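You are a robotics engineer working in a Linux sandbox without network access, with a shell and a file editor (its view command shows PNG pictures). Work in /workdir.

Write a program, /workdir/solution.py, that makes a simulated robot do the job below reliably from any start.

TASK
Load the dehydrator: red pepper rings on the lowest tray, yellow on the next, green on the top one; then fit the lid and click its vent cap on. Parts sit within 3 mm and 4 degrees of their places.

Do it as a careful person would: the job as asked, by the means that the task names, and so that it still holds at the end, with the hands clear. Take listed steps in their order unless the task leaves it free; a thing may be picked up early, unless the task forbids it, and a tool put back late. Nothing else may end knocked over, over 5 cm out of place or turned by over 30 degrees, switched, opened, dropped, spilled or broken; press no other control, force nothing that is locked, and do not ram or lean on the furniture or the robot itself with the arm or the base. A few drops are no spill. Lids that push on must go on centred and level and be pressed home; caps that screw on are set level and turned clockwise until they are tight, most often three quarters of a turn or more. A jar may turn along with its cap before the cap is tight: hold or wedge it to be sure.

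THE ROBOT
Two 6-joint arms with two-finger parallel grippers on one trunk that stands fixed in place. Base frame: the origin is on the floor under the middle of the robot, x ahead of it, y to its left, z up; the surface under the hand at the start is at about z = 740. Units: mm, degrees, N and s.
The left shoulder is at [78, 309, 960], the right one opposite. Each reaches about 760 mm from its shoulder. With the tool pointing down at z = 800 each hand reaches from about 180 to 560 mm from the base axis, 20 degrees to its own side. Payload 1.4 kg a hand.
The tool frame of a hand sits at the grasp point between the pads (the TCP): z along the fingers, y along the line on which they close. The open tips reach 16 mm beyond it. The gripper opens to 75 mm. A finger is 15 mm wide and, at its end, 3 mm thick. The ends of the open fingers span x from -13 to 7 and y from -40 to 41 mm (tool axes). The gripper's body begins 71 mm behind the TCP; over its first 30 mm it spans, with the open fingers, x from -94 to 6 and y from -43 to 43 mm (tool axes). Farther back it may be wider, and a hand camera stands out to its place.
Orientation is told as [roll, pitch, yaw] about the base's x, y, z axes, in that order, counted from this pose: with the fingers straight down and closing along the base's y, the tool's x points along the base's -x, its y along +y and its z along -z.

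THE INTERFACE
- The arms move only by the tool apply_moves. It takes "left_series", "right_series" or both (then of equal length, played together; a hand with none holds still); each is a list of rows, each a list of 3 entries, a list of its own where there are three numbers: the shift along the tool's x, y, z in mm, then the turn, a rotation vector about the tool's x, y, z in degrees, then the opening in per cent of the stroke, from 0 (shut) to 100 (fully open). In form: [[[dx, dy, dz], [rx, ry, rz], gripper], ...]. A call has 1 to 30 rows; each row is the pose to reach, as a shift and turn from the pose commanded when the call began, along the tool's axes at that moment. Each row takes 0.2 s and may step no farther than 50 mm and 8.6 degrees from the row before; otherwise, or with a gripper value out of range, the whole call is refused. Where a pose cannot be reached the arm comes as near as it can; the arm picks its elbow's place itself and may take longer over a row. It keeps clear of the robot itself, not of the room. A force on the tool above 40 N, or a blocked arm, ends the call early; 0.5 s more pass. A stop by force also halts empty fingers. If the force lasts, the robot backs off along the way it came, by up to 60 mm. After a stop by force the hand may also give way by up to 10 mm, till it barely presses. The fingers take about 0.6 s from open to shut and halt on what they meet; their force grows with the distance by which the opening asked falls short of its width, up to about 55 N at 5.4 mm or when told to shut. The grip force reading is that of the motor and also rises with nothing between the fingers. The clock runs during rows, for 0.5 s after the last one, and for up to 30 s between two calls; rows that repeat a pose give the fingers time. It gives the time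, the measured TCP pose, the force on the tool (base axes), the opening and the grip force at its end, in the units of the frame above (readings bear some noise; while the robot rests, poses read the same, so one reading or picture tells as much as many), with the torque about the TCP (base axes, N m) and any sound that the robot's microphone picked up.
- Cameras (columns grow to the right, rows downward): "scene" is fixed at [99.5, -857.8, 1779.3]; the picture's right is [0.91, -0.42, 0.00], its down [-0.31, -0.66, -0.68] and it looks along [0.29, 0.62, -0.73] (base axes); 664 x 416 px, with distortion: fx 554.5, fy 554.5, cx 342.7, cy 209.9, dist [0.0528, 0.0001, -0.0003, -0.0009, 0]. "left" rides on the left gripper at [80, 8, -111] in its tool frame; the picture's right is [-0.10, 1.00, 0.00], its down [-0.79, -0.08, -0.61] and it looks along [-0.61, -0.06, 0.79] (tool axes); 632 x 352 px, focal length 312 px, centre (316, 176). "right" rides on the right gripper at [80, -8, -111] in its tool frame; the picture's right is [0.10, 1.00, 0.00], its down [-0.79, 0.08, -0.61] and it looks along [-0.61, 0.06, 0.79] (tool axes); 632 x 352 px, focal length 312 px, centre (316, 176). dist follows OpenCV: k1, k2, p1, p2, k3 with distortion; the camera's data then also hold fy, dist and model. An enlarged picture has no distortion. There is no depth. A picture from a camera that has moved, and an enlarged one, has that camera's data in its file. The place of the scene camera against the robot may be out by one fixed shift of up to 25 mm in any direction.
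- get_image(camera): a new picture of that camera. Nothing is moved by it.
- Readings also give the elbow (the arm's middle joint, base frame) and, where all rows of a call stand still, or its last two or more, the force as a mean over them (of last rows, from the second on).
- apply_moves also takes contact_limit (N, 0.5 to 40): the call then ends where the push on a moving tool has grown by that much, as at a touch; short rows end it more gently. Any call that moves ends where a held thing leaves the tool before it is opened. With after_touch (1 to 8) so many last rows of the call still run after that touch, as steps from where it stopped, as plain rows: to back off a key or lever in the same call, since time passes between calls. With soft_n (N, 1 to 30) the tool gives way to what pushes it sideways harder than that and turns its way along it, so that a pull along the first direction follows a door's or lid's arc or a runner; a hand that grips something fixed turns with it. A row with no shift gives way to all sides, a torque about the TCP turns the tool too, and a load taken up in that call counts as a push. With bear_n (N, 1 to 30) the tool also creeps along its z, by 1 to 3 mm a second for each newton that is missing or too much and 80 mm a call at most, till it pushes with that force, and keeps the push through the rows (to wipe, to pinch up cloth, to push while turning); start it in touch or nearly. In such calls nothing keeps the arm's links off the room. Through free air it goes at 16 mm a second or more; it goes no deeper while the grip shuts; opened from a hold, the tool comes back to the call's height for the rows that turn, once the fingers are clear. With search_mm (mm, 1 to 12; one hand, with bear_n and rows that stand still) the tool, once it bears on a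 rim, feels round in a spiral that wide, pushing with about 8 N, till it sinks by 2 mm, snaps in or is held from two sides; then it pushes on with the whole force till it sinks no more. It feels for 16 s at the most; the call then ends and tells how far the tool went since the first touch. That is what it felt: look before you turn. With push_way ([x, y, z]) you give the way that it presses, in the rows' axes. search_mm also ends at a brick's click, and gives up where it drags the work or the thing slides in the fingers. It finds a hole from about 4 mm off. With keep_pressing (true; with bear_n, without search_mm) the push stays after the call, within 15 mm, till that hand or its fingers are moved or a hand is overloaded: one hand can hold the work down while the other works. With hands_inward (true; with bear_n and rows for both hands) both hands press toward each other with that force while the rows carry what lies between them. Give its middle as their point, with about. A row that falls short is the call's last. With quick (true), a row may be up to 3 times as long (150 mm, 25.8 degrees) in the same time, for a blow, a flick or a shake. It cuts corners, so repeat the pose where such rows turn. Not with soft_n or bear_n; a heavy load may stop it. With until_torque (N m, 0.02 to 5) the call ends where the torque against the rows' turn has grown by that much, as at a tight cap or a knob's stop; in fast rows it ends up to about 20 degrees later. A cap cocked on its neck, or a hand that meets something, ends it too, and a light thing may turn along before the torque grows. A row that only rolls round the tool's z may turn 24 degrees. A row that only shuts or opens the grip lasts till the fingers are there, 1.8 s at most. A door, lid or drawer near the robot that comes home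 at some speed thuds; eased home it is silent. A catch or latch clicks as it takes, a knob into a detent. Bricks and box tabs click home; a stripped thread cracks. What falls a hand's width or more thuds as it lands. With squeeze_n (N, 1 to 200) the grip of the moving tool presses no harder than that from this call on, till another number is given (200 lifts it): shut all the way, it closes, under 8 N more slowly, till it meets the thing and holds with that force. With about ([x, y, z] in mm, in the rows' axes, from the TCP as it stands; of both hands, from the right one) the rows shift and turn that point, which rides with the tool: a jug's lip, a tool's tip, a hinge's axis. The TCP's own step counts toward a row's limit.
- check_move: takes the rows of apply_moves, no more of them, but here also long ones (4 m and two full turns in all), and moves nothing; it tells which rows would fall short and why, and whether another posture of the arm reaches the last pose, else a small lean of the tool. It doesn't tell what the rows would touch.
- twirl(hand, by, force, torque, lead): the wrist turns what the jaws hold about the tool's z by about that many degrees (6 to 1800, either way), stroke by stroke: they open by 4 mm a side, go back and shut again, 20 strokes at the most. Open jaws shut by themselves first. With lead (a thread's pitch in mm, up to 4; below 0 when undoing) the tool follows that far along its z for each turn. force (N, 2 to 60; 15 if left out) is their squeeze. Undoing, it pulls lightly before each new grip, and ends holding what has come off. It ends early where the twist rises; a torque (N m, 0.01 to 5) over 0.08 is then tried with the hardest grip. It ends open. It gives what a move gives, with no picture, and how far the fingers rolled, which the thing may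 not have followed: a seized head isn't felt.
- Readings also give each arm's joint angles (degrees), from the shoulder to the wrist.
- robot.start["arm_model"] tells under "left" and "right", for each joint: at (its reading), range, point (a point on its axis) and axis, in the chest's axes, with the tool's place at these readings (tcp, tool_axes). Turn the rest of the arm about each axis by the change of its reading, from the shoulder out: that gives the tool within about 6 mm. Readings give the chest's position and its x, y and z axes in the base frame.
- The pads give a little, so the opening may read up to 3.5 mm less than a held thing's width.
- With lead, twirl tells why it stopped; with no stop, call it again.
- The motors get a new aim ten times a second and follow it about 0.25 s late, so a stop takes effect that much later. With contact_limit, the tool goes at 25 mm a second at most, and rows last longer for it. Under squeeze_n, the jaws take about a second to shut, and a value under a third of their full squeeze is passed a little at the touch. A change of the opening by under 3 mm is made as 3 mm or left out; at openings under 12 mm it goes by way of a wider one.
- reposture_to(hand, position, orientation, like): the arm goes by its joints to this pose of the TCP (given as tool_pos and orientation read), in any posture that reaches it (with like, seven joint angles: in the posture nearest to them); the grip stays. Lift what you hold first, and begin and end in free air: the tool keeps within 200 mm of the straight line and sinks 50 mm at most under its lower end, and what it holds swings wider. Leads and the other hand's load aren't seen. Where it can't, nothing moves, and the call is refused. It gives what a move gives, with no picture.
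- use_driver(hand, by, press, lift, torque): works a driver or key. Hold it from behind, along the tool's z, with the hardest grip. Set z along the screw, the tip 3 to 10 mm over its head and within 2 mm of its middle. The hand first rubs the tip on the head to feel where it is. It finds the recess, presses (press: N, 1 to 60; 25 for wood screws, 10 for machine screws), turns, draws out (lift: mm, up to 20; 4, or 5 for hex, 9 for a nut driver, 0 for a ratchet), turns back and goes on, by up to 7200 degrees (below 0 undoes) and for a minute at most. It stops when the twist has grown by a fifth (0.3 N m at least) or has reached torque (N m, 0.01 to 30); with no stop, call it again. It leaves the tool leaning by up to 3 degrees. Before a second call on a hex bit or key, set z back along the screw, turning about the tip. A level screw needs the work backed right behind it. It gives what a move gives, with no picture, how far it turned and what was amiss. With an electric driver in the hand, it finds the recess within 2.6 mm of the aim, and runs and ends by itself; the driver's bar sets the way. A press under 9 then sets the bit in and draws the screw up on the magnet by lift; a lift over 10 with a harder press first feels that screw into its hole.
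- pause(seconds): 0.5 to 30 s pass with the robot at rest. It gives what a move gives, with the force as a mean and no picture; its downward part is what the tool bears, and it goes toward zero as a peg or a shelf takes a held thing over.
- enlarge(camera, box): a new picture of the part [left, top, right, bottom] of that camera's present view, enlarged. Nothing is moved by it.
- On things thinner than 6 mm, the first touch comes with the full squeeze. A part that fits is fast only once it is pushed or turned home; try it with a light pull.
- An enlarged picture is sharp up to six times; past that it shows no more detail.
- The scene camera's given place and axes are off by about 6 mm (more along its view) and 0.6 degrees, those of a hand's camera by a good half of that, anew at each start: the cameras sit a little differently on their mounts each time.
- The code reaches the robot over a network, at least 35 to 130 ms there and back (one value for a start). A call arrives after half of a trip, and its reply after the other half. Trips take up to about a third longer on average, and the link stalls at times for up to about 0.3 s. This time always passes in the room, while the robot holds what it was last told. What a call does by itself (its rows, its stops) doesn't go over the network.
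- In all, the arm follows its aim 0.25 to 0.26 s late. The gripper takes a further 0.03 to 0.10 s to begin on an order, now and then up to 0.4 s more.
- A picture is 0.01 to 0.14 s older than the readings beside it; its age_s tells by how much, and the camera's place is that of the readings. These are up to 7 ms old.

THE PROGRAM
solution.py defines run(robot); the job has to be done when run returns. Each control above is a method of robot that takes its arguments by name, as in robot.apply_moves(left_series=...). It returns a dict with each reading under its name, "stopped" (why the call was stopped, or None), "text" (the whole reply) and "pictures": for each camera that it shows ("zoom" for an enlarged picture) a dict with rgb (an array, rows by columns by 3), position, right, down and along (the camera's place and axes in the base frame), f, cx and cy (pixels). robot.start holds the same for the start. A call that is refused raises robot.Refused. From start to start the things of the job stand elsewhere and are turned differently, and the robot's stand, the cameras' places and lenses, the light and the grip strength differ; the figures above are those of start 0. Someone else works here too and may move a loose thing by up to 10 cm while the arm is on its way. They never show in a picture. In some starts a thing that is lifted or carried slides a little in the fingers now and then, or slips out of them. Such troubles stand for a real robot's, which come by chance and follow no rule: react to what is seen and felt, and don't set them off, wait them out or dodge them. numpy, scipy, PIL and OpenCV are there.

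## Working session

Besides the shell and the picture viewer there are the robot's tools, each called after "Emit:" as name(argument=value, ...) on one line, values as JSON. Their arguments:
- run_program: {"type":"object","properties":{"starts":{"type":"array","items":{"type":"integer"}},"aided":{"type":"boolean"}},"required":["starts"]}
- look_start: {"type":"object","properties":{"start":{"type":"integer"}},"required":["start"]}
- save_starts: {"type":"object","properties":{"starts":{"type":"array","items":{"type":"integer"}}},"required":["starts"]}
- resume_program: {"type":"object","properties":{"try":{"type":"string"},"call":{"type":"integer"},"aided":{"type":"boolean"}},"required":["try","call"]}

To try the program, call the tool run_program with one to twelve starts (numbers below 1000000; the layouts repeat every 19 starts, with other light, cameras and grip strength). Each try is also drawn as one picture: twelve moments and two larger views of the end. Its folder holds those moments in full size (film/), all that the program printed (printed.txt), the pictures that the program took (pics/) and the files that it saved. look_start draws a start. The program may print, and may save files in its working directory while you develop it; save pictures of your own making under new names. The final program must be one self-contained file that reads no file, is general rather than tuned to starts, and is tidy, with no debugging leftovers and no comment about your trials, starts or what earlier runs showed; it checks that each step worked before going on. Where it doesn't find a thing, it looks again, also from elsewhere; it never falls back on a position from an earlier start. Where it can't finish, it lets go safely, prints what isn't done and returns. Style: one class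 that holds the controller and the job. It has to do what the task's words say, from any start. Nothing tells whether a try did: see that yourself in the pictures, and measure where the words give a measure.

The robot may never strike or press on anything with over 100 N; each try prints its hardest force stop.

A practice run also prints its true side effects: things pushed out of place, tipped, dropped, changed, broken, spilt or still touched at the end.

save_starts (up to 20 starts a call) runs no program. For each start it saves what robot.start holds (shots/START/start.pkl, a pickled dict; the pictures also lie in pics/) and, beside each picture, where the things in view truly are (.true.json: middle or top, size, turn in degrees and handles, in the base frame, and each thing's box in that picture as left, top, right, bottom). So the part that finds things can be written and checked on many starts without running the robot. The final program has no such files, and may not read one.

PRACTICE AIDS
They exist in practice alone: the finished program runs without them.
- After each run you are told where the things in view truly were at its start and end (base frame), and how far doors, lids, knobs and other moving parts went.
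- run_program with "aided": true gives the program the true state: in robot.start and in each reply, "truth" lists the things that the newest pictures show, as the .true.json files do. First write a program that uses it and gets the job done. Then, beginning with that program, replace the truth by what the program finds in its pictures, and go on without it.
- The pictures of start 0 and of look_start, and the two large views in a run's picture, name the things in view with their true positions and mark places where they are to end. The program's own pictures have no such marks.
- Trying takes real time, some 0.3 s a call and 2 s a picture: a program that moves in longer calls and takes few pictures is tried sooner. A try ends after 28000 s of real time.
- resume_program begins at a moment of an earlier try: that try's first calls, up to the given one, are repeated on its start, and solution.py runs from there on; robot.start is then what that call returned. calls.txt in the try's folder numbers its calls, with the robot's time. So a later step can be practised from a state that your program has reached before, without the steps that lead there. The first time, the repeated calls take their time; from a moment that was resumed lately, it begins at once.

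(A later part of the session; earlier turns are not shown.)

View /workdir/dev/m1.png

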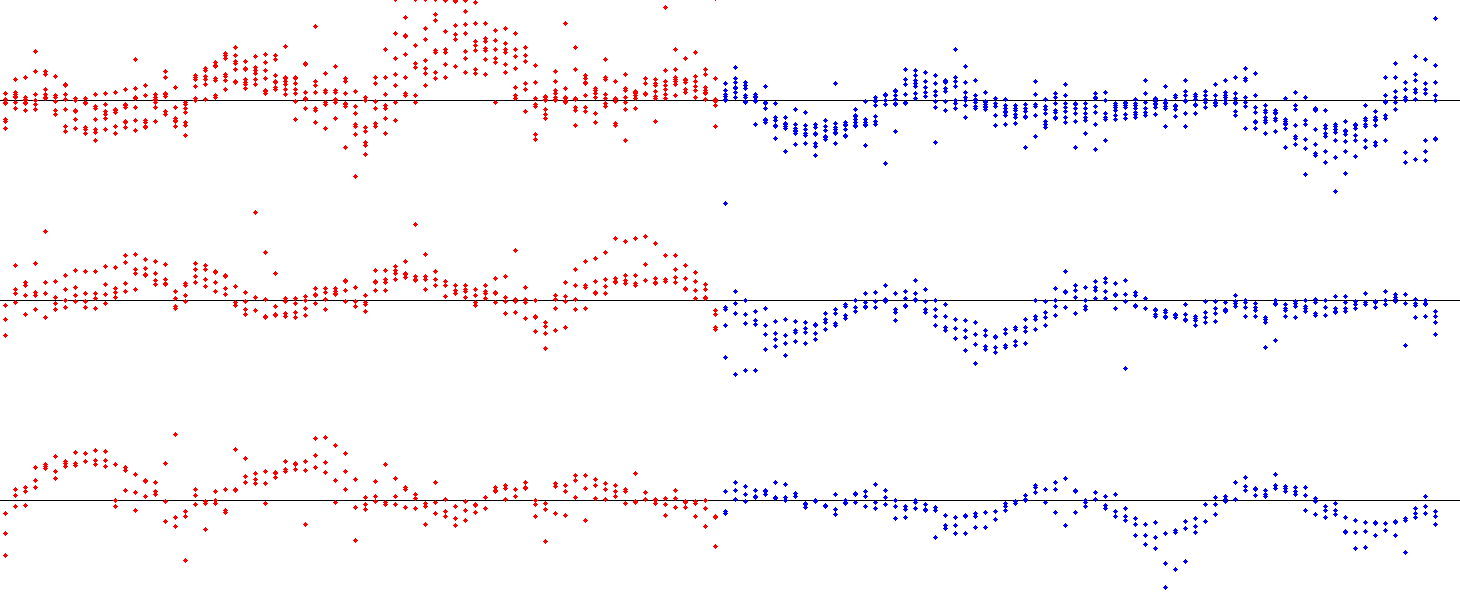

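```bash
cd /workdir && ls && ls src dev && wc -l src/* && cat src/a_head.py src/b_0init.py src/b_kin.py
```

```text
__pycache__
dev
mk.sh
pics
runs
shots
solution.py
src
start0
dev:
base.py
basefits.pkl
bf2.pkl
card.py
d_0_left.png
d_0_right.png
d_18_left.png
d_18_right.png
d_5_left.png
d_5_right.png
d_b0.png
d_b1.png
d_b2.png
d_b3.png
d_b4.png
d_b5.png
d_b6.png
d_b7.png
d_l0.png
d_l1.png
d_t0.png
d_t1.png
d_t2.png
d_t3.png
dbg.py
e1.py
e2.py
e3.py
e4.py
e5.py
e6.py
err010.pkl
k1.py
k10.py
k11.py
k2.py
k3.py
k4.py
k5.py
k6.py
k7.py
k8.py
k9.py
kin.py
lay.png
lay.py
m1.png
m2.png
mont.py
off.py
prof.py
rep.py
t1.py
t2.py
t3.py
t4.py
t5.py
t6.py
vis0.py
x1.py
x2.py

src:
a_head.py
b_0init.py
b_kin.py
c_see.py
d_move.py
e_cal.py
   55 src/a_head.py
   12 src/b_0init.py
   69 src/b_kin.py
  238 src/c_see.py
  114 src/d_move.py
   42 src/e_cal.py
  530 total
"""Loads a food dehydrator: three trays of pepper rings, the lid and its vent cap.

Lengths are in mm and angles in radians. A pose is a position and a rotation matrix in the robot's
base frame; the position of a thing is the middle of its top. "True" poses and joint angles are the
readings corrected by the calibration that the program makes from its own pictures.
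"""
import itertools
from types import SimpleNamespace as Record

import cv2
import numpy as np
from scipy.optimize import least_squares
from scipy.spatial.transform import Rotation

DEG = np.pi / 180
UP = np.array([0.0, 0.0, 1.0])
DOWN = np.diag([-1.0, 1.0, -1.0])

# The arms. Joints: turn, shoulder, elbow bend, wrist pitch, wrist side tilt, roll.
SHOULDER_OUT, SHOULDER_Z, UPPER_ARM, FOREARM, WRIST_LINK = 20.0, 960.0, 264.0, 252.24, 74.0
WRIST_TO_TCP = np.array([44.0, 0.0, 166.3])
JOINT_LOW = np.array([-140, -85, 8, -250, -85, -116]) * DEG
JOINT_HIGH = np.array([140, 115, 158, -80, 85, 116]) * DEG
BACKLASH = np.array([0.15, 0.07, 0.02, 0.04, 0.1, 0.14]) * DEG
FRICTION_BAND = np.array([[-0.4, -1.3, -1.0, -0.75, -0.65, -0.8], [0.4, 1.75, 1.1, 0.85, 0.65, 0.85]]) * DEG
JERK = np.array([0.07, 0.15, 0.2, 0.13, 0.08, 0.09]) * DEG
STROKE = 75.0
FINGERTIP = np.array([6.0, STROKE / 2, 16.0])
# What calibration finds: joint offsets, the camera's shift and turn and three sags.
ERROR_SPREAD = np.r_[[2.5 * DEG] * 6, [4.0] * 3, [0.35 * DEG] * 3, [0.8 * DEG] * 3]

# The things.
TABLE_Z, BOARD_Z = 740.0, 750.0
COLOURS = ('red', 'yellow', 'green')
COUNT = dict(base=1, tray=3, red=4, yellow=4, green=4, lid=1, cap=1)
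HEIGHT = dict(base=62.0, tray=34.0, red=16.0, yellow=16.0, green=16.0, lid=39.0, cap=18.0)
RADIUS = dict(base=106.0, tray=100.0, red=28.0, yellow=28.0, green=28.0, lid=100.0, cap=22.0)
TRAY_PITCH, GRID_DEPTH, RING_PLACE = 26.0, 30.1, 55.0

# A pepper ring's outer and inner edge as (radius at the four notches, bulge of the lobes).
RING_EDGES = ((24.4, 3.2), (19.8, 3.2))

# Circular edges as (radius, height, side): side is +1 where the bright side is the outer one.
RIM = [(100.1, 0, -1), (96.85, 0, 1)]
CIRCLES = dict(
    base=RIM + [(12 + 9 * k + 4 * j, -8.8, 2 * j - 1) for k in range(9) for j in (0, 1)],
    tray=RIM + [(17.1, -7.7, -1), (12.85, -7.7, 1)]
    + [(27 + 10.5 * k + 1.13 * j, -GRID_DEPTH, -j) for k in range(6) for j in (-1, 1)],
    lid=[(17.2, 0, -1), (12.9, 0, 1), (100, -29, -1)],
    cap=[(21.0, 0, 0)])


class DehydratorJob:
    """The controller of both arms, and the job."""

    def __init__(self, robot):
        self.robot = robot
        self.left, self.right = self.arms = [
            Record(name=name, axis=np.array([60.0, y, 0.0]), q=None, command=None, grip=STROKE, held=None, sights=[],
                   slack=np.zeros(6), band=FRICTION_BAND.copy(), errors=0 * ERROR_SPREAD, tips=None, shift=np.zeros(3), white=np.ones(3, 'f4'))
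            for name, y in (('left', 300.0), ('right', -300.0))]
        self.read(robot.start)
        for arm in self.arms:
            arm.camera = self.lens(arm, robot.start['pictures'][arm.name])
        self.outlines = {kind: self.outline(kind) for kind in COUNT}
        self.things = []

    # ---------------------------------------------------------------- geometry

    @staticmethod
    def turn(axis, angle):
        """Rotation matrices about a coordinate axis (0, 1 or 2), for any array of angles."""
        angle = np.asarray(angle, float)
        i, j = (axis + 1) % 3, (axis + 2) % 3
        rot = np.zeros(angle.shape + (3, 3))
        rot[..., axis, axis] = 1
        rot[..., i, i] = rot[..., j, j] = np.cos(angle)
        rot[..., j, i] = np.sin(angle)
        rot[..., i, j] = -np.sin(angle)
        return rot

    @staticmethod
    def matrix(vector):
        return Rotation.from_rotvec(vector).as_matrix()

    @staticmethod
    def vector(rot):
        return Rotation.from_matrix(rot).as_rotvec()

    @staticmethod
    def wrap(angle, period=2 * np.pi):
        return (angle + period / 2) % period - period / 2

    @staticmethod
    def gap(a, b):
        """Distance in plan view."""
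        return np.linalg.norm(np.asarray(a)[..., :2] - np.asarray(b)[..., :2], axis=-1)

    @staticmethod
    def heading(vector):
        return np.arctan2(vector[..., 1], vector[..., 0])

    @staticmethod
    def lean(rot):
        return np.arccos(np.clip(rot[2, 2], -1, 1))

    def level(self, rot):
        """The rotation that is left when the lean is taken out."""
        return self.turn(2, np.arctan2(rot[1, 0] - rot[0, 1], rot[0, 0] + rot[1, 1]))

    def tool_axes(self, heading, tilt):
        """The fingers point down, leaning by tilt toward heading, and close across it."""
        return self.turn(2, heading) @ self.turn(1, -np.asarray(tilt)) @ DOWN

    def forward(self, arm, q):
        """Tool poses for joint angles."""
        fore, pitch = q[..., 1] + q[..., 2], q[..., 1:4].sum(-1)
        out = SHOULDER_OUT + UPPER_ARM * np.sin(q[..., 1]) + FOREARM * np.sin(fore) - WRIST_LINK * np.sin(pitch)
        z = SHOULDER_Z + UPPER_ARM * np.cos(q[..., 1]) + FOREARM * np.cos(fore) - WRIST_LINK * np.cos(pitch)
        wrist = arm.axis + np.stack([out * np.cos(q[..., 0]), out * np.sin(q[..., 0]), z], -1)
        rot = self.turn(2, q[..., 0]) @ self.turn(1, pitch) @ self.turn(0, q[..., 4]) @ self.turn(2, q[..., 5]) @ DOWN
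        return wrist + rot @ WRIST_TO_TCP, rot

    def inverse(self, arm, pos, rot):
        """Joint angles for tool poses; a pose out of reach gets a straight elbow."""
        wrist = pos - rot @ WRIST_TO_TCP - arm.axis
        turn = self.heading(wrist)
        m = self.turn(2, -turn) @ rot @ DOWN
        pitch = np.arctan2(m[..., 0, 2], m[..., 2, 2])
        out = np.hypot(wrist[..., 0], wrist[..., 1]) + WRIST_LINK * np.sin(pitch) - SHOULDER_OUT
        up = wrist[..., 2] + WRIST_LINK * np.cos(pitch) - SHOULDER_Z
        bend = np.arccos(np.clip((out ** 2 + up ** 2 - UPPER_ARM ** 2 - FOREARM ** 2) / (2 * UPPER_ARM * FOREARM), -1, 1))
        shoulder = np.arctan2(out, up) - np.arctan2(FOREARM * np.sin(bend), UPPER_ARM + FOREARM * np.cos(bend))
        side, roll = -np.arcsin(np.clip(m[..., 1, 2], -1, 1)), np.arctan2(m[..., 1, 0], m[..., 1, 1])
        return np.stack([turn, shoulder, bend, pitch - shoulder - bend, side, roll], -1)
```

```bash
cd /workdir && cat src/c_see.py
```

```text
    # ---------------------------------------------------------------- pictures

    def look(self, arm, at=None, radius=0.0):
        """A picture of the hand's camera, enlarged about a point if one is given."""
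        box = None if at is None else self.zoom_box(arm, at, radius)
        reply = self.robot.enlarge(camera=arm.name, box=box) if box else self.robot.get_image(camera=arm.name)
        self.read(reply)
        return self.view_of(arm, reply['pictures']['zoom' if box else arm.name])

    def zoom_box(self, arm, at, radius):
        view = self.place_camera(Record(arm=arm, q=arm.q, slack=arm.slack, **vars(arm.camera)))
        height, width = arm.camera.shape
        around = np.linspace(0, 2 * np.pi, 16)
        pixels = self.project(view, at + radius * np.c_[np.cos(around), np.sin(around), 0 * around])
        size = np.array([width, height]) * max(1 / 6, (np.ptp(pixels, axis=0) / (width, height)).max())
        if size[0] > 0.85 * width:
            return None
        corner = np.clip((pixels.min(0) + pixels.max(0) - size) / 2, 0, (width, height) - size)
        return [int(v) for v in (*corner, *(corner + size))]

    def lens(self, arm, picture):
        """A camera's data, with its place told in the tool's frame."""
        pos, rot = self.forward(arm, arm.q)
        left, _, right = np.linalg.svd(np.array([picture['right'], picture['down'], picture['along']]).T)
        return Record(mount=rot.T @ (picture['position'] + arm.shift - pos), axes=rot.T @ left @ right, f=picture['f'],
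                      centre=np.array([picture['cx'], picture['cy']]) - 0.5, shape=picture['rgb'].shape[:2])

    def view_of(self, arm, picture):
        view = Record(arm=arm, q=arm.q, slack=arm.slack, opening=arm.opening, **vars(self.lens(arm, picture)))
        view.rgb = cv2.GaussianBlur(picture['rgb'].astype('f4'), (0, 0), 0.7) * arm.white
        view.grey = view.rgb.mean(2)
        self.place_camera(view)
        view.free = np.ones(view.shape, 'f4')
        for part in self.gripper_parts(view.opening, 2.0 if arm.sights else 6.0):
            cv2.fillConvexPoly(view.free, cv2.convexHull(self.project(view, view.tcp + part @ view.tool.T).astype('i4')), 0)
        return view

    def place_camera(self, view, errors=None):
        """Gives the view the true poses of its tool and camera."""
        errors = view.arm.errors if errors is None else errors
        view.tcp, view.tool = self.forward(view.arm, view.q + self.bias(errors, view.q) - BACKLASH * view.slack)
        view.pos = view.tcp + view.tool @ (view.mount + errors[6:9])
        view.rot = view.tool @ self.matrix(errors[9:12]) @ view.axes
        return view

    @staticmethod
    def gripper_parts(opening, margin):
        """Corner points, in the tool's frame, of convex pieces that cover the gripper."""
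        half = opening / 2
        parts = [[(x, y, z) for x in (-94, 6 + margin) for y in (-half - 30, half + 30) for z in (margin - 71, -100)]]
        cuts = [(16 + margin, -6, 3), (-10, -22, 6), (-35, -48, 17), (-68, -94, 35)]
        for side, upper in itertools.product((-1, 1), range(3)):
            parts.append([(x, side * y, z) for z, back, thick in cuts[upper:upper + 2]
                          for x in (back - margin, 6 + margin) for y in (half - margin, half + thick + margin)])
        return [np.array(part, float) for part in parts]

    @staticmethod
    def project(view, points):
        local = (points - view.pos) @ view.rot
        return local[..., :2] / np.maximum(local[..., 2:], 5) * view.f + view.centre

    @staticmethod
    def sample(image, pixels):
        grid = pixels.reshape(-1, pixels.shape[-2], 2).astype('f4')
        return cv2.remap(image, grid, None, cv2.INTER_LINEAR).reshape(pixels.shape[:-1] + image.shape[2:])

    def plan_view(self, view, image, centre, half, step):
        """The picture as seen from above at the height of centre, and which of its cells are in sight."""
        line = np.arange(-half, half + step / 2, step)
        cells = centre + np.stack([*np.meshgrid(line, line), np.zeros((len(line),) * 2)], -1)
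        pixels = np.clip(self.project(view, cells), -99, 9999)
        return self.sample(image, pixels), self.sample(view.free, pixels) > 0.99, cells

    # ---------------------------------------------------------------- fitting outlines to pictures

    def outline(self, kind):
        """Edge points of a thing as rows of position, outward normal and bright side (0: either)."""
        rows = []
        if kind in COLOURS:
            angle = np.arange(2.5, 360, 5) * DEG
            for notch, bulge in RING_EDGES:
                radius, rise = notch + bulge * abs(np.sin(2 * angle)), 2 * bulge * np.cos(2 * angle) * np.sign(np.sin(2 * angle))
                facing = angle - np.arctan2(rise, radius)
                rows.append(np.c_[radius * np.cos(angle), radius * np.sin(angle), 0 * angle,
                                  np.cos(facing), np.sin(facing), 0 * angle, 0 * angle])
        for radius, z, side in CIRCLES.get(kind, ()):
            angle = np.linspace(0, 2 * np.pi, int(np.clip(1.5 * radius, 40, 120)), endpoint=False)
            normal = np.c_[np.cos(angle), np.sin(angle), 0 * angle]
            rows.append(np.c_[radius * normal + z * UP, normal, side + 0 * angle])
        return np.vstack(rows)

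    def in_sight(self, view, thing, points):
        """Which edge points are not behind the thing's own wall or hub."""
        eye = (view.pos - thing.pos) @ thing.rot
        seen = np.ones(len(points), bool)
        if thing.kind in ('base', 'tray'):
            at_rim = points[:, :2] - points[:, 2:3] / (eye[2] - points[:, 2:3]) * (eye[:2] - points[:, :2])
            seen &= (np.hypot(*at_rim.T) < 95) | (points[:, 2] > -1)
        if thing.kind == 'tray':
            for z in (-8, -16, -24):
                at_hub = points[:, :2] + (z - points[:, 2:3]) / (eye[2] - points[:, 2:3]) * (eye[:2] - points[:, :2])
                seen &= (np.hypot(*at_hub.T) > 19) | (points[:, 2] > -9)
        return points[seen]

    def slope(self, view, pixels, across, side):
        """How strongly the picture changes across an edge, in the sense that the edge should have."""
        if side.any():
            return (self.sample(view.grey, pixels + 0.6 * across) - self.sample(view.grey, pixels - 0.6 * across)) * side
        ahead, behind = self.sample(view.rgb, pixels + 0.6 * across), self.sample(view.rgb, pixels - 0.6 * across)
        return 130 * np.linalg.norm((ahead - behind) / (ahead + behind + 50), axis=-1)

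    def edge_frame(self, view, pos, rot, points):
        """Pixels of edge points, unit vectors across the edges, and pixels per mm along these."""
        place = pos[..., None, :] + points[:, :3] @ np.swapaxes(rot, -1, -2)
        normal = points[:, 3:6] @ np.swapaxes(rot, -1, -2)
        pixels = self.project(view, place)
        across = (self.project(view, place + np.cross(normal, rot[..., None, :, 2])) - pixels)[..., ::-1] * (1, -1)
        across /= np.linalg.norm(across, axis=-1, keepdims=True) + 1e-9
        scale = ((self.project(view, place + normal) - pixels) * across).sum(-1)
        return pixels, across * np.sign(scale)[..., None], abs(scale)

    def find_edges(self, view, thing, points, reach):
        """The best edge within reach (mm) of each point; tells which were in view and which were found."""
        pixels, across, scale = self.edge_frame(view, thing.pos, thing.rot, points)
        window = np.maximum(reach * scale, 1.5)[:, None]
        steps = np.linspace(-1, 1, 2 * int(np.clip(2 * window.max(), 4, 30)) + 1) * (window + 0.5)
        line = np.clip(pixels[:, None] + steps[..., None] * across[:, None], -99, 9999)
        slope = self.slope(view, line, across[:, None], points[:, 6:])
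        seen = self.sample(view.free, line).min(1) > 0.99
        best = np.clip((slope * np.exp(-0.5 * (steps / window) ** 2)).argmax(1), 1, steps.shape[1] - 2)
        row = np.arange(len(points))
        before, peak, after = (slope[row, best + k] for k in (-1, 0, 1))
        curve = np.minimum(before - 2 * peak + after, -1e-6)
        shift = steps[row, best] + np.clip(0.5 * (before - after) / curve, -1, 1) * (steps[:, 1] - steps[:, 0])
        return pixels + shift[:, None] * across, across, seen, seen & (peak > 1.5) & (curve < -1e-5)

    def best_pose(self, view, thing, shifts, turns, within=np.inf):
        """The thing moved by that shift and turn (of two equally long lists) which meets the most edges."""
        points = self.in_sight(view, thing, self.outlines[thing.kind])
        points = points[np.hypot(points[:, 0], points[:, 1]) < within]
        points = points[::1 + len(points) // 250]
        pos, rot = thing.pos + shifts, self.matrix(turns) @ thing.rot
        pixels, across, _ = self.edge_frame(view, pos, rot, points)
        pixels = np.clip(pixels, -99, 9999)
        best = (np.tanh(self.slope(view, pixels, across, points[:, 6]) / 20) * self.sample(view.free, pixels)).sum(1).argmax()
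        return Record(kind=thing.kind, pos=pos[best], rot=rot[best])

    def fit(self, view, start, reaches, prior=None, spread=(30, 10 * DEG)):
        """Fits a thing's outline to the picture, keeping its height and lean near the prior's by spread.

        The result tells the share of the edge points in view that fit, and the share in view."""
        prior = prior or start
        thing = Record(kind=start.kind, pos=start.pos, rot=start.rot, match=0.0, shown=0.0)
        stiffness = np.diag(1 / np.array([50, 50, spread[0], spread[1], spread[1], 1 if start.kind in COLOURS else 1e-3]) ** 2)
        for reach in reaches:
            points = self.in_sight(view, thing, self.outlines[thing.kind])
            found, across, seen, good = self.find_edges(view, thing, points, reach)
            if good.sum() < 15:
                thing.match = 0.0
                return thing
            found, across, local = found[good], across[good], points[good, :3]
            pixel = max(1.0, view.f / view.arm.camera.f) ** 0.5
            for _ in range(4):
                lever = local @ thing.rot.T
                pixels = self.project(view, thing.pos + lever)
                miss = ((pixels - found) * across).sum(1)
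                moves = np.stack([((self.project(view, thing.pos + lever + 0.1 * axis) - pixels) * across).sum(1) * 10
                                  for axis in np.eye(3)], 1)
                moves = np.c_[moves, np.cross(lever, moves)]
                noise = max(1.5 * np.median(abs(miss)), 0.3 * pixel)
                weight = min(1.0, 30 / len(miss)) / (noise ** 2 + miss ** 2)
                offset = np.r_[thing.pos - prior.pos, self.vector(thing.rot @ prior.rot.T)]
                step = -np.linalg.solve(moves.T @ (moves * weight[:, None]) + stiffness,
                                        moves.T @ (weight * miss) + stiffness @ offset)
                thing.pos, thing.rot = thing.pos + step[:3], self.matrix(step[3:]) @ thing.rot
            thing.match, thing.shown = (abs(miss) < 0.7 * pixel).sum() / seen.sum(), seen.mean()
        return thing

    @staticmethod
    def peaks(score, count, apart):
        score = score.copy()
        for _ in range(count):
            row, column = np.unravel_index(score.argmax(), score.shape)
            yield row, column, score[row, column]
            cv2.circle(score, (int(column), int(row)), int(apart), -1e9, -1)

    def round_centres(self, view, centre, half, inner, outer, count):
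        """Places about which the edges between two radii run in circles."""
        step = 1.0 if outer < 30 else 1.5
        plan, seen, cells = self.plan_view(view, view.grey, centre, half + outer, step)
        plan = np.log(cv2.GaussianBlur(plan, (0, 0), 0.7) + 25)
        edge = cv2.Sobel(plan, -1, 1, 0) + 1j * cv2.Sobel(plan, -1, 0, 1)
        edge = edge ** 2 / (abs(edge) ** 2 + 0.04) * cv2.erode(seen.astype('u1'), np.ones((5, 5)))
        line = np.arange(-int(outer / step), int(outer / step) + 1) * step
        ray = line[None] + 1j * line[:, None]
        kernel = ray ** 2 / (abs(ray) + 0.1) ** 3 * (abs(ray) >= inner) * (abs(ray) <= outer)
        score = cv2.filter2D(edge.real, -1, kernel.real) + cv2.filter2D(edge.imag, -1, kernel.imag)
        score[self.gap(cells, centre) > half] = -1e9
        return [cells[row, column] for row, column, _ in self.peaks(score, count, 2 * outer / 3 / step)]

    def follow_circles(self, view, middle):
        """Refines the middle and lean of the base's deck so that the edges on it run in circles."""
        rows, columns = np.nonzero(cv2.erode(view.free, np.ones((5, 5))))
        slope = np.stack([cv2.Scharr(view.grey, -1, *order)[rows, columns] for order in ((1, 0), (0, 1))], 1)
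        pixels, strength = np.c_[columns, rows] - view.centre, np.linalg.norm(slope, axis=1) + 1e-6
        rays = np.c_[pixels, np.full(len(rows), view.f)] @ view.rot.T
        planes = np.c_[slope, -(slope * pixels).sum(1) / view.f] @ view.rot.T

        def spokes(x, chosen):
            centre, normal = middle + (x[0], x[1], 0), self.matrix([x[2], x[3], 0])[:, 2]
            depth = (centre - view.pos) @ normal / np.minimum(rays[chosen] @ normal, -1e-3)
            return view.pos + rays[chosen] * depth[:, None] - centre, np.cross(planes[chosen], normal)

        def misses(x, chosen):
            spoke, tangent = spokes(x, chosen)
            return (spoke * tangent).sum(1) / np.linalg.norm(spoke, axis=1) / np.linalg.norm(tangent, axis=1)

        x, strong = np.zeros(4), np.flatnonzero(strength > 100)
        for tolerance in (0.3, 0.1, 0.04):
            near = strong[abs(np.linalg.norm(spokes(x, strong)[0], axis=1) - 48) < 36]
            if len(near) < 200:
                break
            near = near[strength[near] > np.median(strength[near])]
            x = least_squares(misses, x, args=(near[::1 + len(near) // 800],), loss='cauchy', f_scale=tolerance,
                              bounds=([-60, -60, -0.25, -0.25], [60, 60, 0.25, 0.25]), x_scale=[1, 1, 0.01, 0.01], max_nfev=15).x
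        return middle + (x[0], x[1], 0), self.matrix([x[2], x[3], 0])

    def find_base(self, view, centre, half):
        """The base by the rings on its deck; works with a camera that is not yet calibrated."""
        for middle in self.round_centres(view, centre - 8.8 * UP, half, 24, 84, 3):
            middle, rot = self.follow_circles(view, middle)
            shifts = (middle - view.pos) * np.linspace(-0.2, 0.2, 61)[:, None]
            guess = self.best_pose(view, Record(kind='base', pos=middle + 8.8 * rot[:, 2], rot=rot), shifts, 0 * shifts)
            base = self.fit(view, guess, (3, 3, 2, 1.5))
            if base.match > 0.75 and base.shown > 0.4:
                return base
        return None
```

```bash
cd /workdir && cat src/d_move.py src/e_cal.py && cat mk.sh dev/dbg.py dev/off.py dev/rep.py dev/x1.py
```

```text
    # ---------------------------------------------------------------- moving the soft arms

    def read(self, reply):
        for arm in self.arms:
            if arm.name + '_tool_pos' in reply:
                rot = Rotation.from_euler('xyz', reply[arm.name + '_orientation'], degrees=True).as_matrix() @ DOWN
                arm.q = self.inverse(arm, reply[arm.name + '_tool_pos'] + arm.shift, rot)
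                arm.opening = reply[arm.name + '_opening']

    @staticmethod
    def stretch(q):
        """How far the arm reaches out, as a share of its usual reach."""
        return (SHOULDER_OUT + UPPER_ARM * np.sin(q[1]) + FOREARM * np.sin(q[1] + q[2])) / 400

    def bias(self, errors, q):
        """By how much the joints truly stand off their readings."""
        return errors[:6] + (0, errors[12] * (self.stretch(q) - 1), 0, errors[13] * np.sin(q[1:4].sum()), errors[14] * np.sin(q[4]), 0)

    def angles(self, arm):
        return arm.q + self.bias(arm.errors, arm.q) - BACKLASH * arm.slack

    def pose(self, arm):
        return self.forward(arm, self.angles(arm))

    @staticmethod
    def reachable(arm, q):
        """Whether true joint angles leave the commands room to lead them."""
        reading, room = q - arm.errors[:6], np.array([2, 3, 7, 3, 2, 3]) * DEG
        return ((reading > JOINT_LOW + room) & (reading < JOINT_HIGH - room)).all(-1)

    def relax(self, arm):
        """Makes the present place the commanded one, which is unknown after a call that ended early."""
        pos, rot = self.forward(arm, arm.q)
        arm.command = arm.q
        orientation = Rotation.from_matrix(rot @ DOWN).as_euler('xyz', degrees=True)
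        self.read(self.robot.reposture_to(hand=arm.name, position=(pos - arm.shift).tolist(), orientation=orientation.tolist()))

    def send(self, arm, commands, **options):
        """Plays commanded joint angles as rows; tells whether all of them ran."""
        commands = np.clip(commands, JOINT_LOW, JOINT_HIGH)
        while len(commands):
            (pos, rot), (to_pos, to_rot) = self.forward(arm, arm.command), self.forward(arm, commands[:30])
            turns = self.vector(rot.T @ to_rot) / DEG
            count = np.cumprod(np.linalg.norm(turns, axis=1) < 90).sum()
            rows = [[shift.tolist(), turn.tolist(), 100 * arm.grip / STROKE]
                    for shift, turn in zip((to_pos - pos) @ rot, turns[:count])]
            reply = self.robot.apply_moves(**{arm.name + '_series': rows}, **options)
            self.read(reply)
            arm.command, commands = commands[count - 1], commands[count:]
            if reply['stopped'] or 'as far as the arm can' in reply['text']:
                self.relax(arm)
                return False
        return True

    def rows_between(self, arm, start, end, pace=1.0):
        pos, rot = self.forward(arm, np.linspace(start, end, 9))
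        longest = np.linalg.norm(np.diff(pos, axis=0), axis=1).max()
        widest = np.linalg.norm(self.vector(np.swapaxes(rot[:-1], 1, 2) @ rot[1:]), axis=1).max()
        count = int(np.ceil(8 * max(longest / 45, widest / (7 * DEG), 1e-3) / pace))
        return list(np.linspace(start, end, count + 1)[1:])

    def load(self, q):
        """Factors on the friction bands: the shoulder's grows as the arm reaches out."""
        return np.array([1, self.stretch(q), 1, 1, 1, 1])

    def follow(self, arm, path, pace=1.0, rest=2, touching=False):
        """Moves through true joint angles and tells whether the arm got through.

        Each command leads its joint by what friction holds it back, and ends in the middle of that band."""
        reading, command, slack, commands = arm.q, arm.command, arm.slack, []
        for goal in path:
            goal = goal - self.bias(arm.errors, goal - arm.errors[:6])
            change = goal - (reading - BACKLASH * slack)
            way = np.sign(change) * (abs(change) > 0.04 * DEG)
            trail = np.select([way > 0, way < 0], arm.band, arm.band.mean(0))
            start, start_slack, slack = reading, slack, np.where(way != 0, way, slack)
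            reading = np.where(way != 0, goal + BACKLASH * way, reading)
            taut, end = start - 0.8 * trail * self.load(start), reading - trail * self.load(reading)
            commands += self.rows_between(arm, command, taut) + self.rows_between(arm, taut, end, pace)
            command = end
        parked = reading - arm.band.mean(0) * self.load(reading)
        done = self.send(arm, commands + [command] * rest + self.rows_between(arm, command, parked))
        arm.slack = np.clip(start_slack + (arm.q - start) / BACKLASH, -1, 1)
        if done and not touching and reading[2] > 25 * DEG:
            change = 0.3 * np.clip(arm.q - reading, -0.6 * DEG, 0.6 * DEG) * [way > 0, way < 0]
            arm.band = np.clip(arm.band + change, FRICTION_BAND - 0.5 * DEG, FRICTION_BAND + 0.5 * DEG)
        return done

    def settle(self, arm, pos, rot, within=1.0, lever=60.0, tries=4):
        """Corrects the tool's pose with those joints that promise the smallest miss; returns the miss.

        A turn counts as the shift that it makes at the end of the lever."""
        for attempt in range(tries + 1):
            q = self.angles(arm)
            at, axes = self.forward(arm, q + np.vstack([np.zeros(6), 1e-4 * np.eye(6)]))
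            misses = np.c_[pos - at, lever * self.vector(rot @ np.swapaxes(axes, 1, 2))]
            miss, moves = misses[0], (misses[0] - misses[1:]).T / 1e-4
            if np.linalg.norm(miss) < within or attempt == tries:
                break
            least, best = miss @ miss, None
            for chosen in itertools.product((0, 1), repeat=6):
                part = moves * chosen
                step = np.linalg.solve(part.T @ part + 100 * np.eye(6), part.T @ miss)
                expected = ((miss - part @ step) ** 2).sum() + ((part * JERK) ** 2).sum()
                if expected < least and abs(step).max() > 0.04 * DEG:
                    least, best = expected, step
            if best is None or not self.follow(arm, [q + best], pace=0.3):
                break
        return np.linalg.norm(miss)

    def set_grip(self, arm, opening, **options):
        arm.grip = float(np.clip(opening, 0, STROKE))
        self.send(arm, [arm.command] * 3, **options)

    # ---------------------------------------------------------------- calibration

    def find_fingertips(self, views):
        """Pixels of the open fingers' front corners, from pictures with different backgrounds."""
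        view, tips = views[0], []
        brightest = np.sort([v.grey for v in views], axis=0)[-2:].mean(0)
        for side, part in zip((-1, 1), self.gripper_parts(STROKE, 0.0)[1::3]):
            tip = self.project(view, view.tcp + view.tool @ (FINGERTIP * (1, side, 1)))
            shape = np.ones((4 * 37, 4 * 41), 'f4')
            corners = self.project(view, view.tcp + part @ view.tool.T) - tip + (20.5, 12.5)
            cv2.fillConvexPoly(shape, cv2.convexHull(np.round(4 * corners - 0.5).astype('i4')), 0)
            left, top = np.round(tip - (60, 52)).astype(int)
            region = brightest[top:top + 117, left:left + 121]
            region = np.minimum(region, np.percentile(region, 3) + 60)
            score = cv2.matchTemplate(cv2.resize(region, None, fx=4, fy=4), shape, cv2.TM_CCOEFF_NORMED)
            row, column, best = next(self.peaks(score, 1, 1))
            if best < 0.8:
                return None
            tips.append((left + 20 + column / 4, top + 12 + row / 4))
        return np.array(tips)

    def adjust(self, arm):
        """Fits the arm's errors to its sights of the base and of its fingertips; returns the worst miss.

        The right arm is also shifted so that it sees the base where the left one does."""
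        def misses(errors):
            views = [self.place_camera(view, errors) for view in arm.sights]
            places = np.array([view.pos + view.rot @ view.target for view in views])
            middle = np.r_[places[:, :2].mean(0), TABLE_Z + HEIGHT['base']]
            leans = np.array([view.rot[:2] @ view.normal for view in views])
            tips = views[0].tcp + (FINGERTIP * [(1, -1, 1), (1, 1, 1)]) @ views[0].tool.T
            tips = np.zeros(4) if arm.tips is None else (self.project(views[0], tips) - arm.tips).ravel()
            shift = arm.shift + (self.base.pos - middle) * (arm is self.right)
            return np.r_[(places - middle).ravel(), leans.ravel() / (0.2 * DEG), tips / 0.4, errors / ERROR_SPREAD, shift / 5]

        result = least_squares(misses, arm.errors, x_scale=ERROR_SPREAD)
        shift = 5 * result.fun[-3:] * (1, 1, 0)
        arm.errors, arm.axis, arm.shift = result.x, arm.axis - arm.shift + shift, shift
        for view in arm.sights:
            self.place_camera(view)
        return abs(result.fun[:3 * len(arm.sights)]).max()

#!/bin/bash
# usage: mk.sh [experiment]
cd /workdir; cat src/[a-y]_*.py > solution.py
if [ -n "$1" ]; then cat dev/dbg.py dev/$1.py >> solution.py; else cat src/z_*.py >> solution.py; fi
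python3 -m py_compile solution.py


# ======== development only
import pickle, time
from PIL import Image
np.set_printoptions(precision=2, suppress=True, linewidth=200)
LOG = open('log.txt', 'w')
def say(*a): print(*a, file=LOG, flush=True)
class Spy:
    def __init__(s, r): s.r = r; s.start = r.start; s.Refused = r.Refused; s.n = 0; s.pics = 0; s.last = r.start; s.truth = r.start.get('truth')
    def __getattr__(s, k):
        f = getattr(s.r, k)
        def call(**kw):
            s.n += 1; out = f(**kw); s.last = out
            if out.get('truth'): s.truth = out['truth']
            if out.get('stopped'): say('  !! STOPPED', s.n, k, out['stopped'])
            if 'as far as' in out.get('text', '') or 'sound' in out.get('text', '') or 'heard' in out.get('text', ''):
                say('  !! TEXT', s.n, k, [l for l in out['text'].split('\n') if not l.startswith(('left', 'right', 'chest', 'time'))])
            return out
        return call
class Dbg(DehydratorJob):
    tag = ''
    def __init__(self, robot): super().__init__(Spy(robot))
    def view_of(self, arm, picture):
        v = super().view_of(arm, picture); r = self.robot; r.pics += 1; v.id = r.pics
        pickle.dump(dict(pic={k: x for k, x in picture.items() if k != 'rgb'}, png=cv2.imencode('.png', picture['rgb'])[1],
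                         arm=Record(**{k: x for k, x in vars(arm).items() if k not in ('sights', 'held')}), nsights=len(arm.sights),
                         truth=r.last.get('truth'), tag=self.tag, call=r.n), open('v%03d.pkl' % r.pics, 'wb'))
        return v
    def follow(self, arm, path, **kw):
        q0 = self.angles(arm); ok = super().follow(arm, path, **kw)
        prev = path[-2] if len(path) > 1 else q0
        if VERBOSE: say('    mv', self.robot.n, arm.name[0], 'dq', (path[-1] - prev) / DEG, 'err', (self.angles(arm) - path[-1]) / DEG, 'xyz', self.pose(arm)[0] - self.forward(arm, path[-1])[0], '' if ok else 'FAIL')
        return ok
VERBOSE = True
import sys,pickle,glob,json,time,numpy as np
from PIL import Image
np.set_printoptions(precision=2,suppress=True,linewidth=170)
def build(names):
    g={};exec(compile(''.join(open(f'/workdir/src/{n}.py').read() for n in names),'core','exec'),g);return g
import cv2
def draw(j,v,things,sc=1,crop=None):
    im=cv2.resize(np.clip(255*(np.maximum(v.rgb,0)/255)**.7,0,255).astype('u1'),None,fx=sc,fy=sc,interpolation=cv2.INTER_CUBIC)
    m=cv2.resize(v.free,None,fx=sc,fy=sc)<.5;im[m,2]=np.minimum(im[m,2].astype(int)+50,255)
    for t in things:
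        if t is None: continue
        if isinstance(t,np.ndarray): cv2.circle(im,tuple(((j.project(v,t)+.5)*sc).astype(int)),3,(255,0,255),-1);continue
        S=j.in_sight(v,t,j.outlines[t.kind])
        for p in j.project(v,t.pos+S[:,:3]@t.rot.T): cv2.circle(im,tuple(np.round((p+.5)*sc-.5).astype(int)),0,(0,255,255),-1)
        p=j.project(v,t.pos)*sc;cv2.putText(im,'%s %.2f %.2f'%(t.kind[0],getattr(t,'match',0),getattr(t,'shown',0)),(int(p[0])-20,int(p[1])),0,.35,(255,255,255))
    return im
def mont(ims,cols,name='/workdir/dev/m1.png'):
    h=max(i.shape[0] for i in ims);w=max(i.shape[1] for i in ims);rows=-(-len(ims)//cols);o=np.zeros((rows*h,cols*w,3),'u1')
    for k,i in enumerate(ims): o[k//cols*h:k//cols*h+i.shape[0],k%cols*w:k%cols*w+i.shape[1]]=i
    Image.fromarray(o).save(name)
def offline(extra=()):
    import os
    g=build(sorted(f[:-3] for f in os.listdir('/workdir/src') if f.endswith('.py')));C=g['DehydratorJob'];j=C.__new__(C)
    j.outlines={k:j.outline(k) for k in g['COUNT']};j.things=[];return g,j
def loadv(j,f,errors=None,white=None):
    d=pickle.load(open(f,'rb'));a=d['arm'];a.sights=[0]*d['nsights'];a.held=None;a.shift=getattr(a,'shift',np.zeros(3))
    if errors is not None: a.errors=errors;a.sights=[0]
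    if white is not None: a.white=white
    v=j.view_of(a,dict(d['pic'],rgb=cv2.imdecode(d['png'],1)));v.tag=d['tag'];v.truth=d['truth'];v.file=f;v.call=d['call'];return v
def rep(f,*ps):
    f='/workdir/src/'+f;s=open(f).read()
    for a,b in zip(ps[::2],ps[1::2]):
        assert a in s,(f,a);s=s.replace(a,b)
    open(f,'w').write(s)
def meth(f,name,new):
    import re
    f='/workdir/src/'+f;s=open(f).read()
    m=re.search(r'(    @staticmethod\n)?    def %s\(.*?\n\n(?=    (def |@|# --)|\Z)'%name,s,re.S);assert m,name
    open(f,'w').write(s[:m.start()]+(new.strip('\n')+'\n\n' if new else '')+s[m.end():])
class X(Dbg):
    def aim(s,arm,target,dh,tilt,dist,side=0):
        for t in np.arange(tilt,56,3):
            R=s.tool_axes(s.heading(target-arm.axis)+dh*DEG,t*DEG)@s.turn(0,side*DEG)
            u=arm.camera.axes@np.array([0,-.24,1]);u/=np.linalg.norm(u)
            p=target-R@(arm.camera.mount+u*dist);q=s.inverse(arm,p,R)
            if s.reachable(arm,q) and p[2]>870 and p[0]>230: return q
    def main(s):
        T=s.robot.start['truth'];B=np.array([t for t in T if 'base' in t['name']][0]['centre'])+22*UP
        for a in s.arms: s.relax(a)
        say('relax',(s.left.q-s.left.command)/DEG,(s.right.q-s.right.command)/DEG)
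        park=lambda a:s.follow(a,[s.inverse(a,a.axis+[260,150*np.sign(a.axis[1]),980],s.tool_axes(.5*np.sign(a.axis[1]),0))])
        park(s.right)
        for a in s.arms:
            for k,v in enumerate([(0,0,350,0),(50,10,330,0),(25,25,340,0),(0,-10,260,0),(-25,25,340,0),(-50,10,330,0),(0,5,260,20),(0,5,260,-20),(0,30,300,0)] if a is s.left else
                    [(0,10,400,0),(25,15,420,0),(0,30,480,0),(-25,15,420,0),(0,20,350,0),(0,20,450,15),(0,20,450,-15),(0,40,400,0)]):
                q=s.aim(a,B,*v)
                if q is None: say('no',a.name,v);continue
                s.follow(a,[q]);s.tag='cal';s.look(a);s.tag='calz';s.look(a,B,135)
            for t in T:
                c=np.array(t['centre'])
                if 'base' in t['name'] or (s.gap(c,s.left.axis)<s.gap(c,s.right.axis))!=(a is s.left): continue
                for tilt in range(10,46,5):
                    R=s.tool_axes(s.heading(c-a.axis),tilt*DEG);p=c+(60 if 'tray' in t['name'] else 50)*UP;q=s.inverse(a,p,R)
                    if s.reachable(a,s.inverse(a,p-50*UP,R)): break
                else: continue
                if s.gap(c,B)<200 and c[0]>B[0] or c[0]<250: continue
                here=s.angles(a);hp,hR=s.pose(a)
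                s.follow(a,[s.inverse(a,np.r_[hp[:2],max(hp[2],880)],hR),s.inverse(a,np.r_[p[:2],880],R),q]);s.tag='hover '+t['name'];s.look(a)
                if 'red' in t['name'] or 'tray' in t['name']:
                    p=p-12*UP;s.follow(a,[s.inverse(a,p,R)],pace=.4,rest=2);say('settle',s.settle(a,p,R,.7),s.pose(a)[0]-p)
                else: s.tag='zoom '+t['name'];s.look(a,c+8*UP,50)
            hp,hR=s.pose(a);s.follow(a,[s.inverse(a,np.r_[hp[:2],max(hp[2],900)],hR)]);park(a);say('band',a.band/DEG)
def run(robot): X(robot).main()
```

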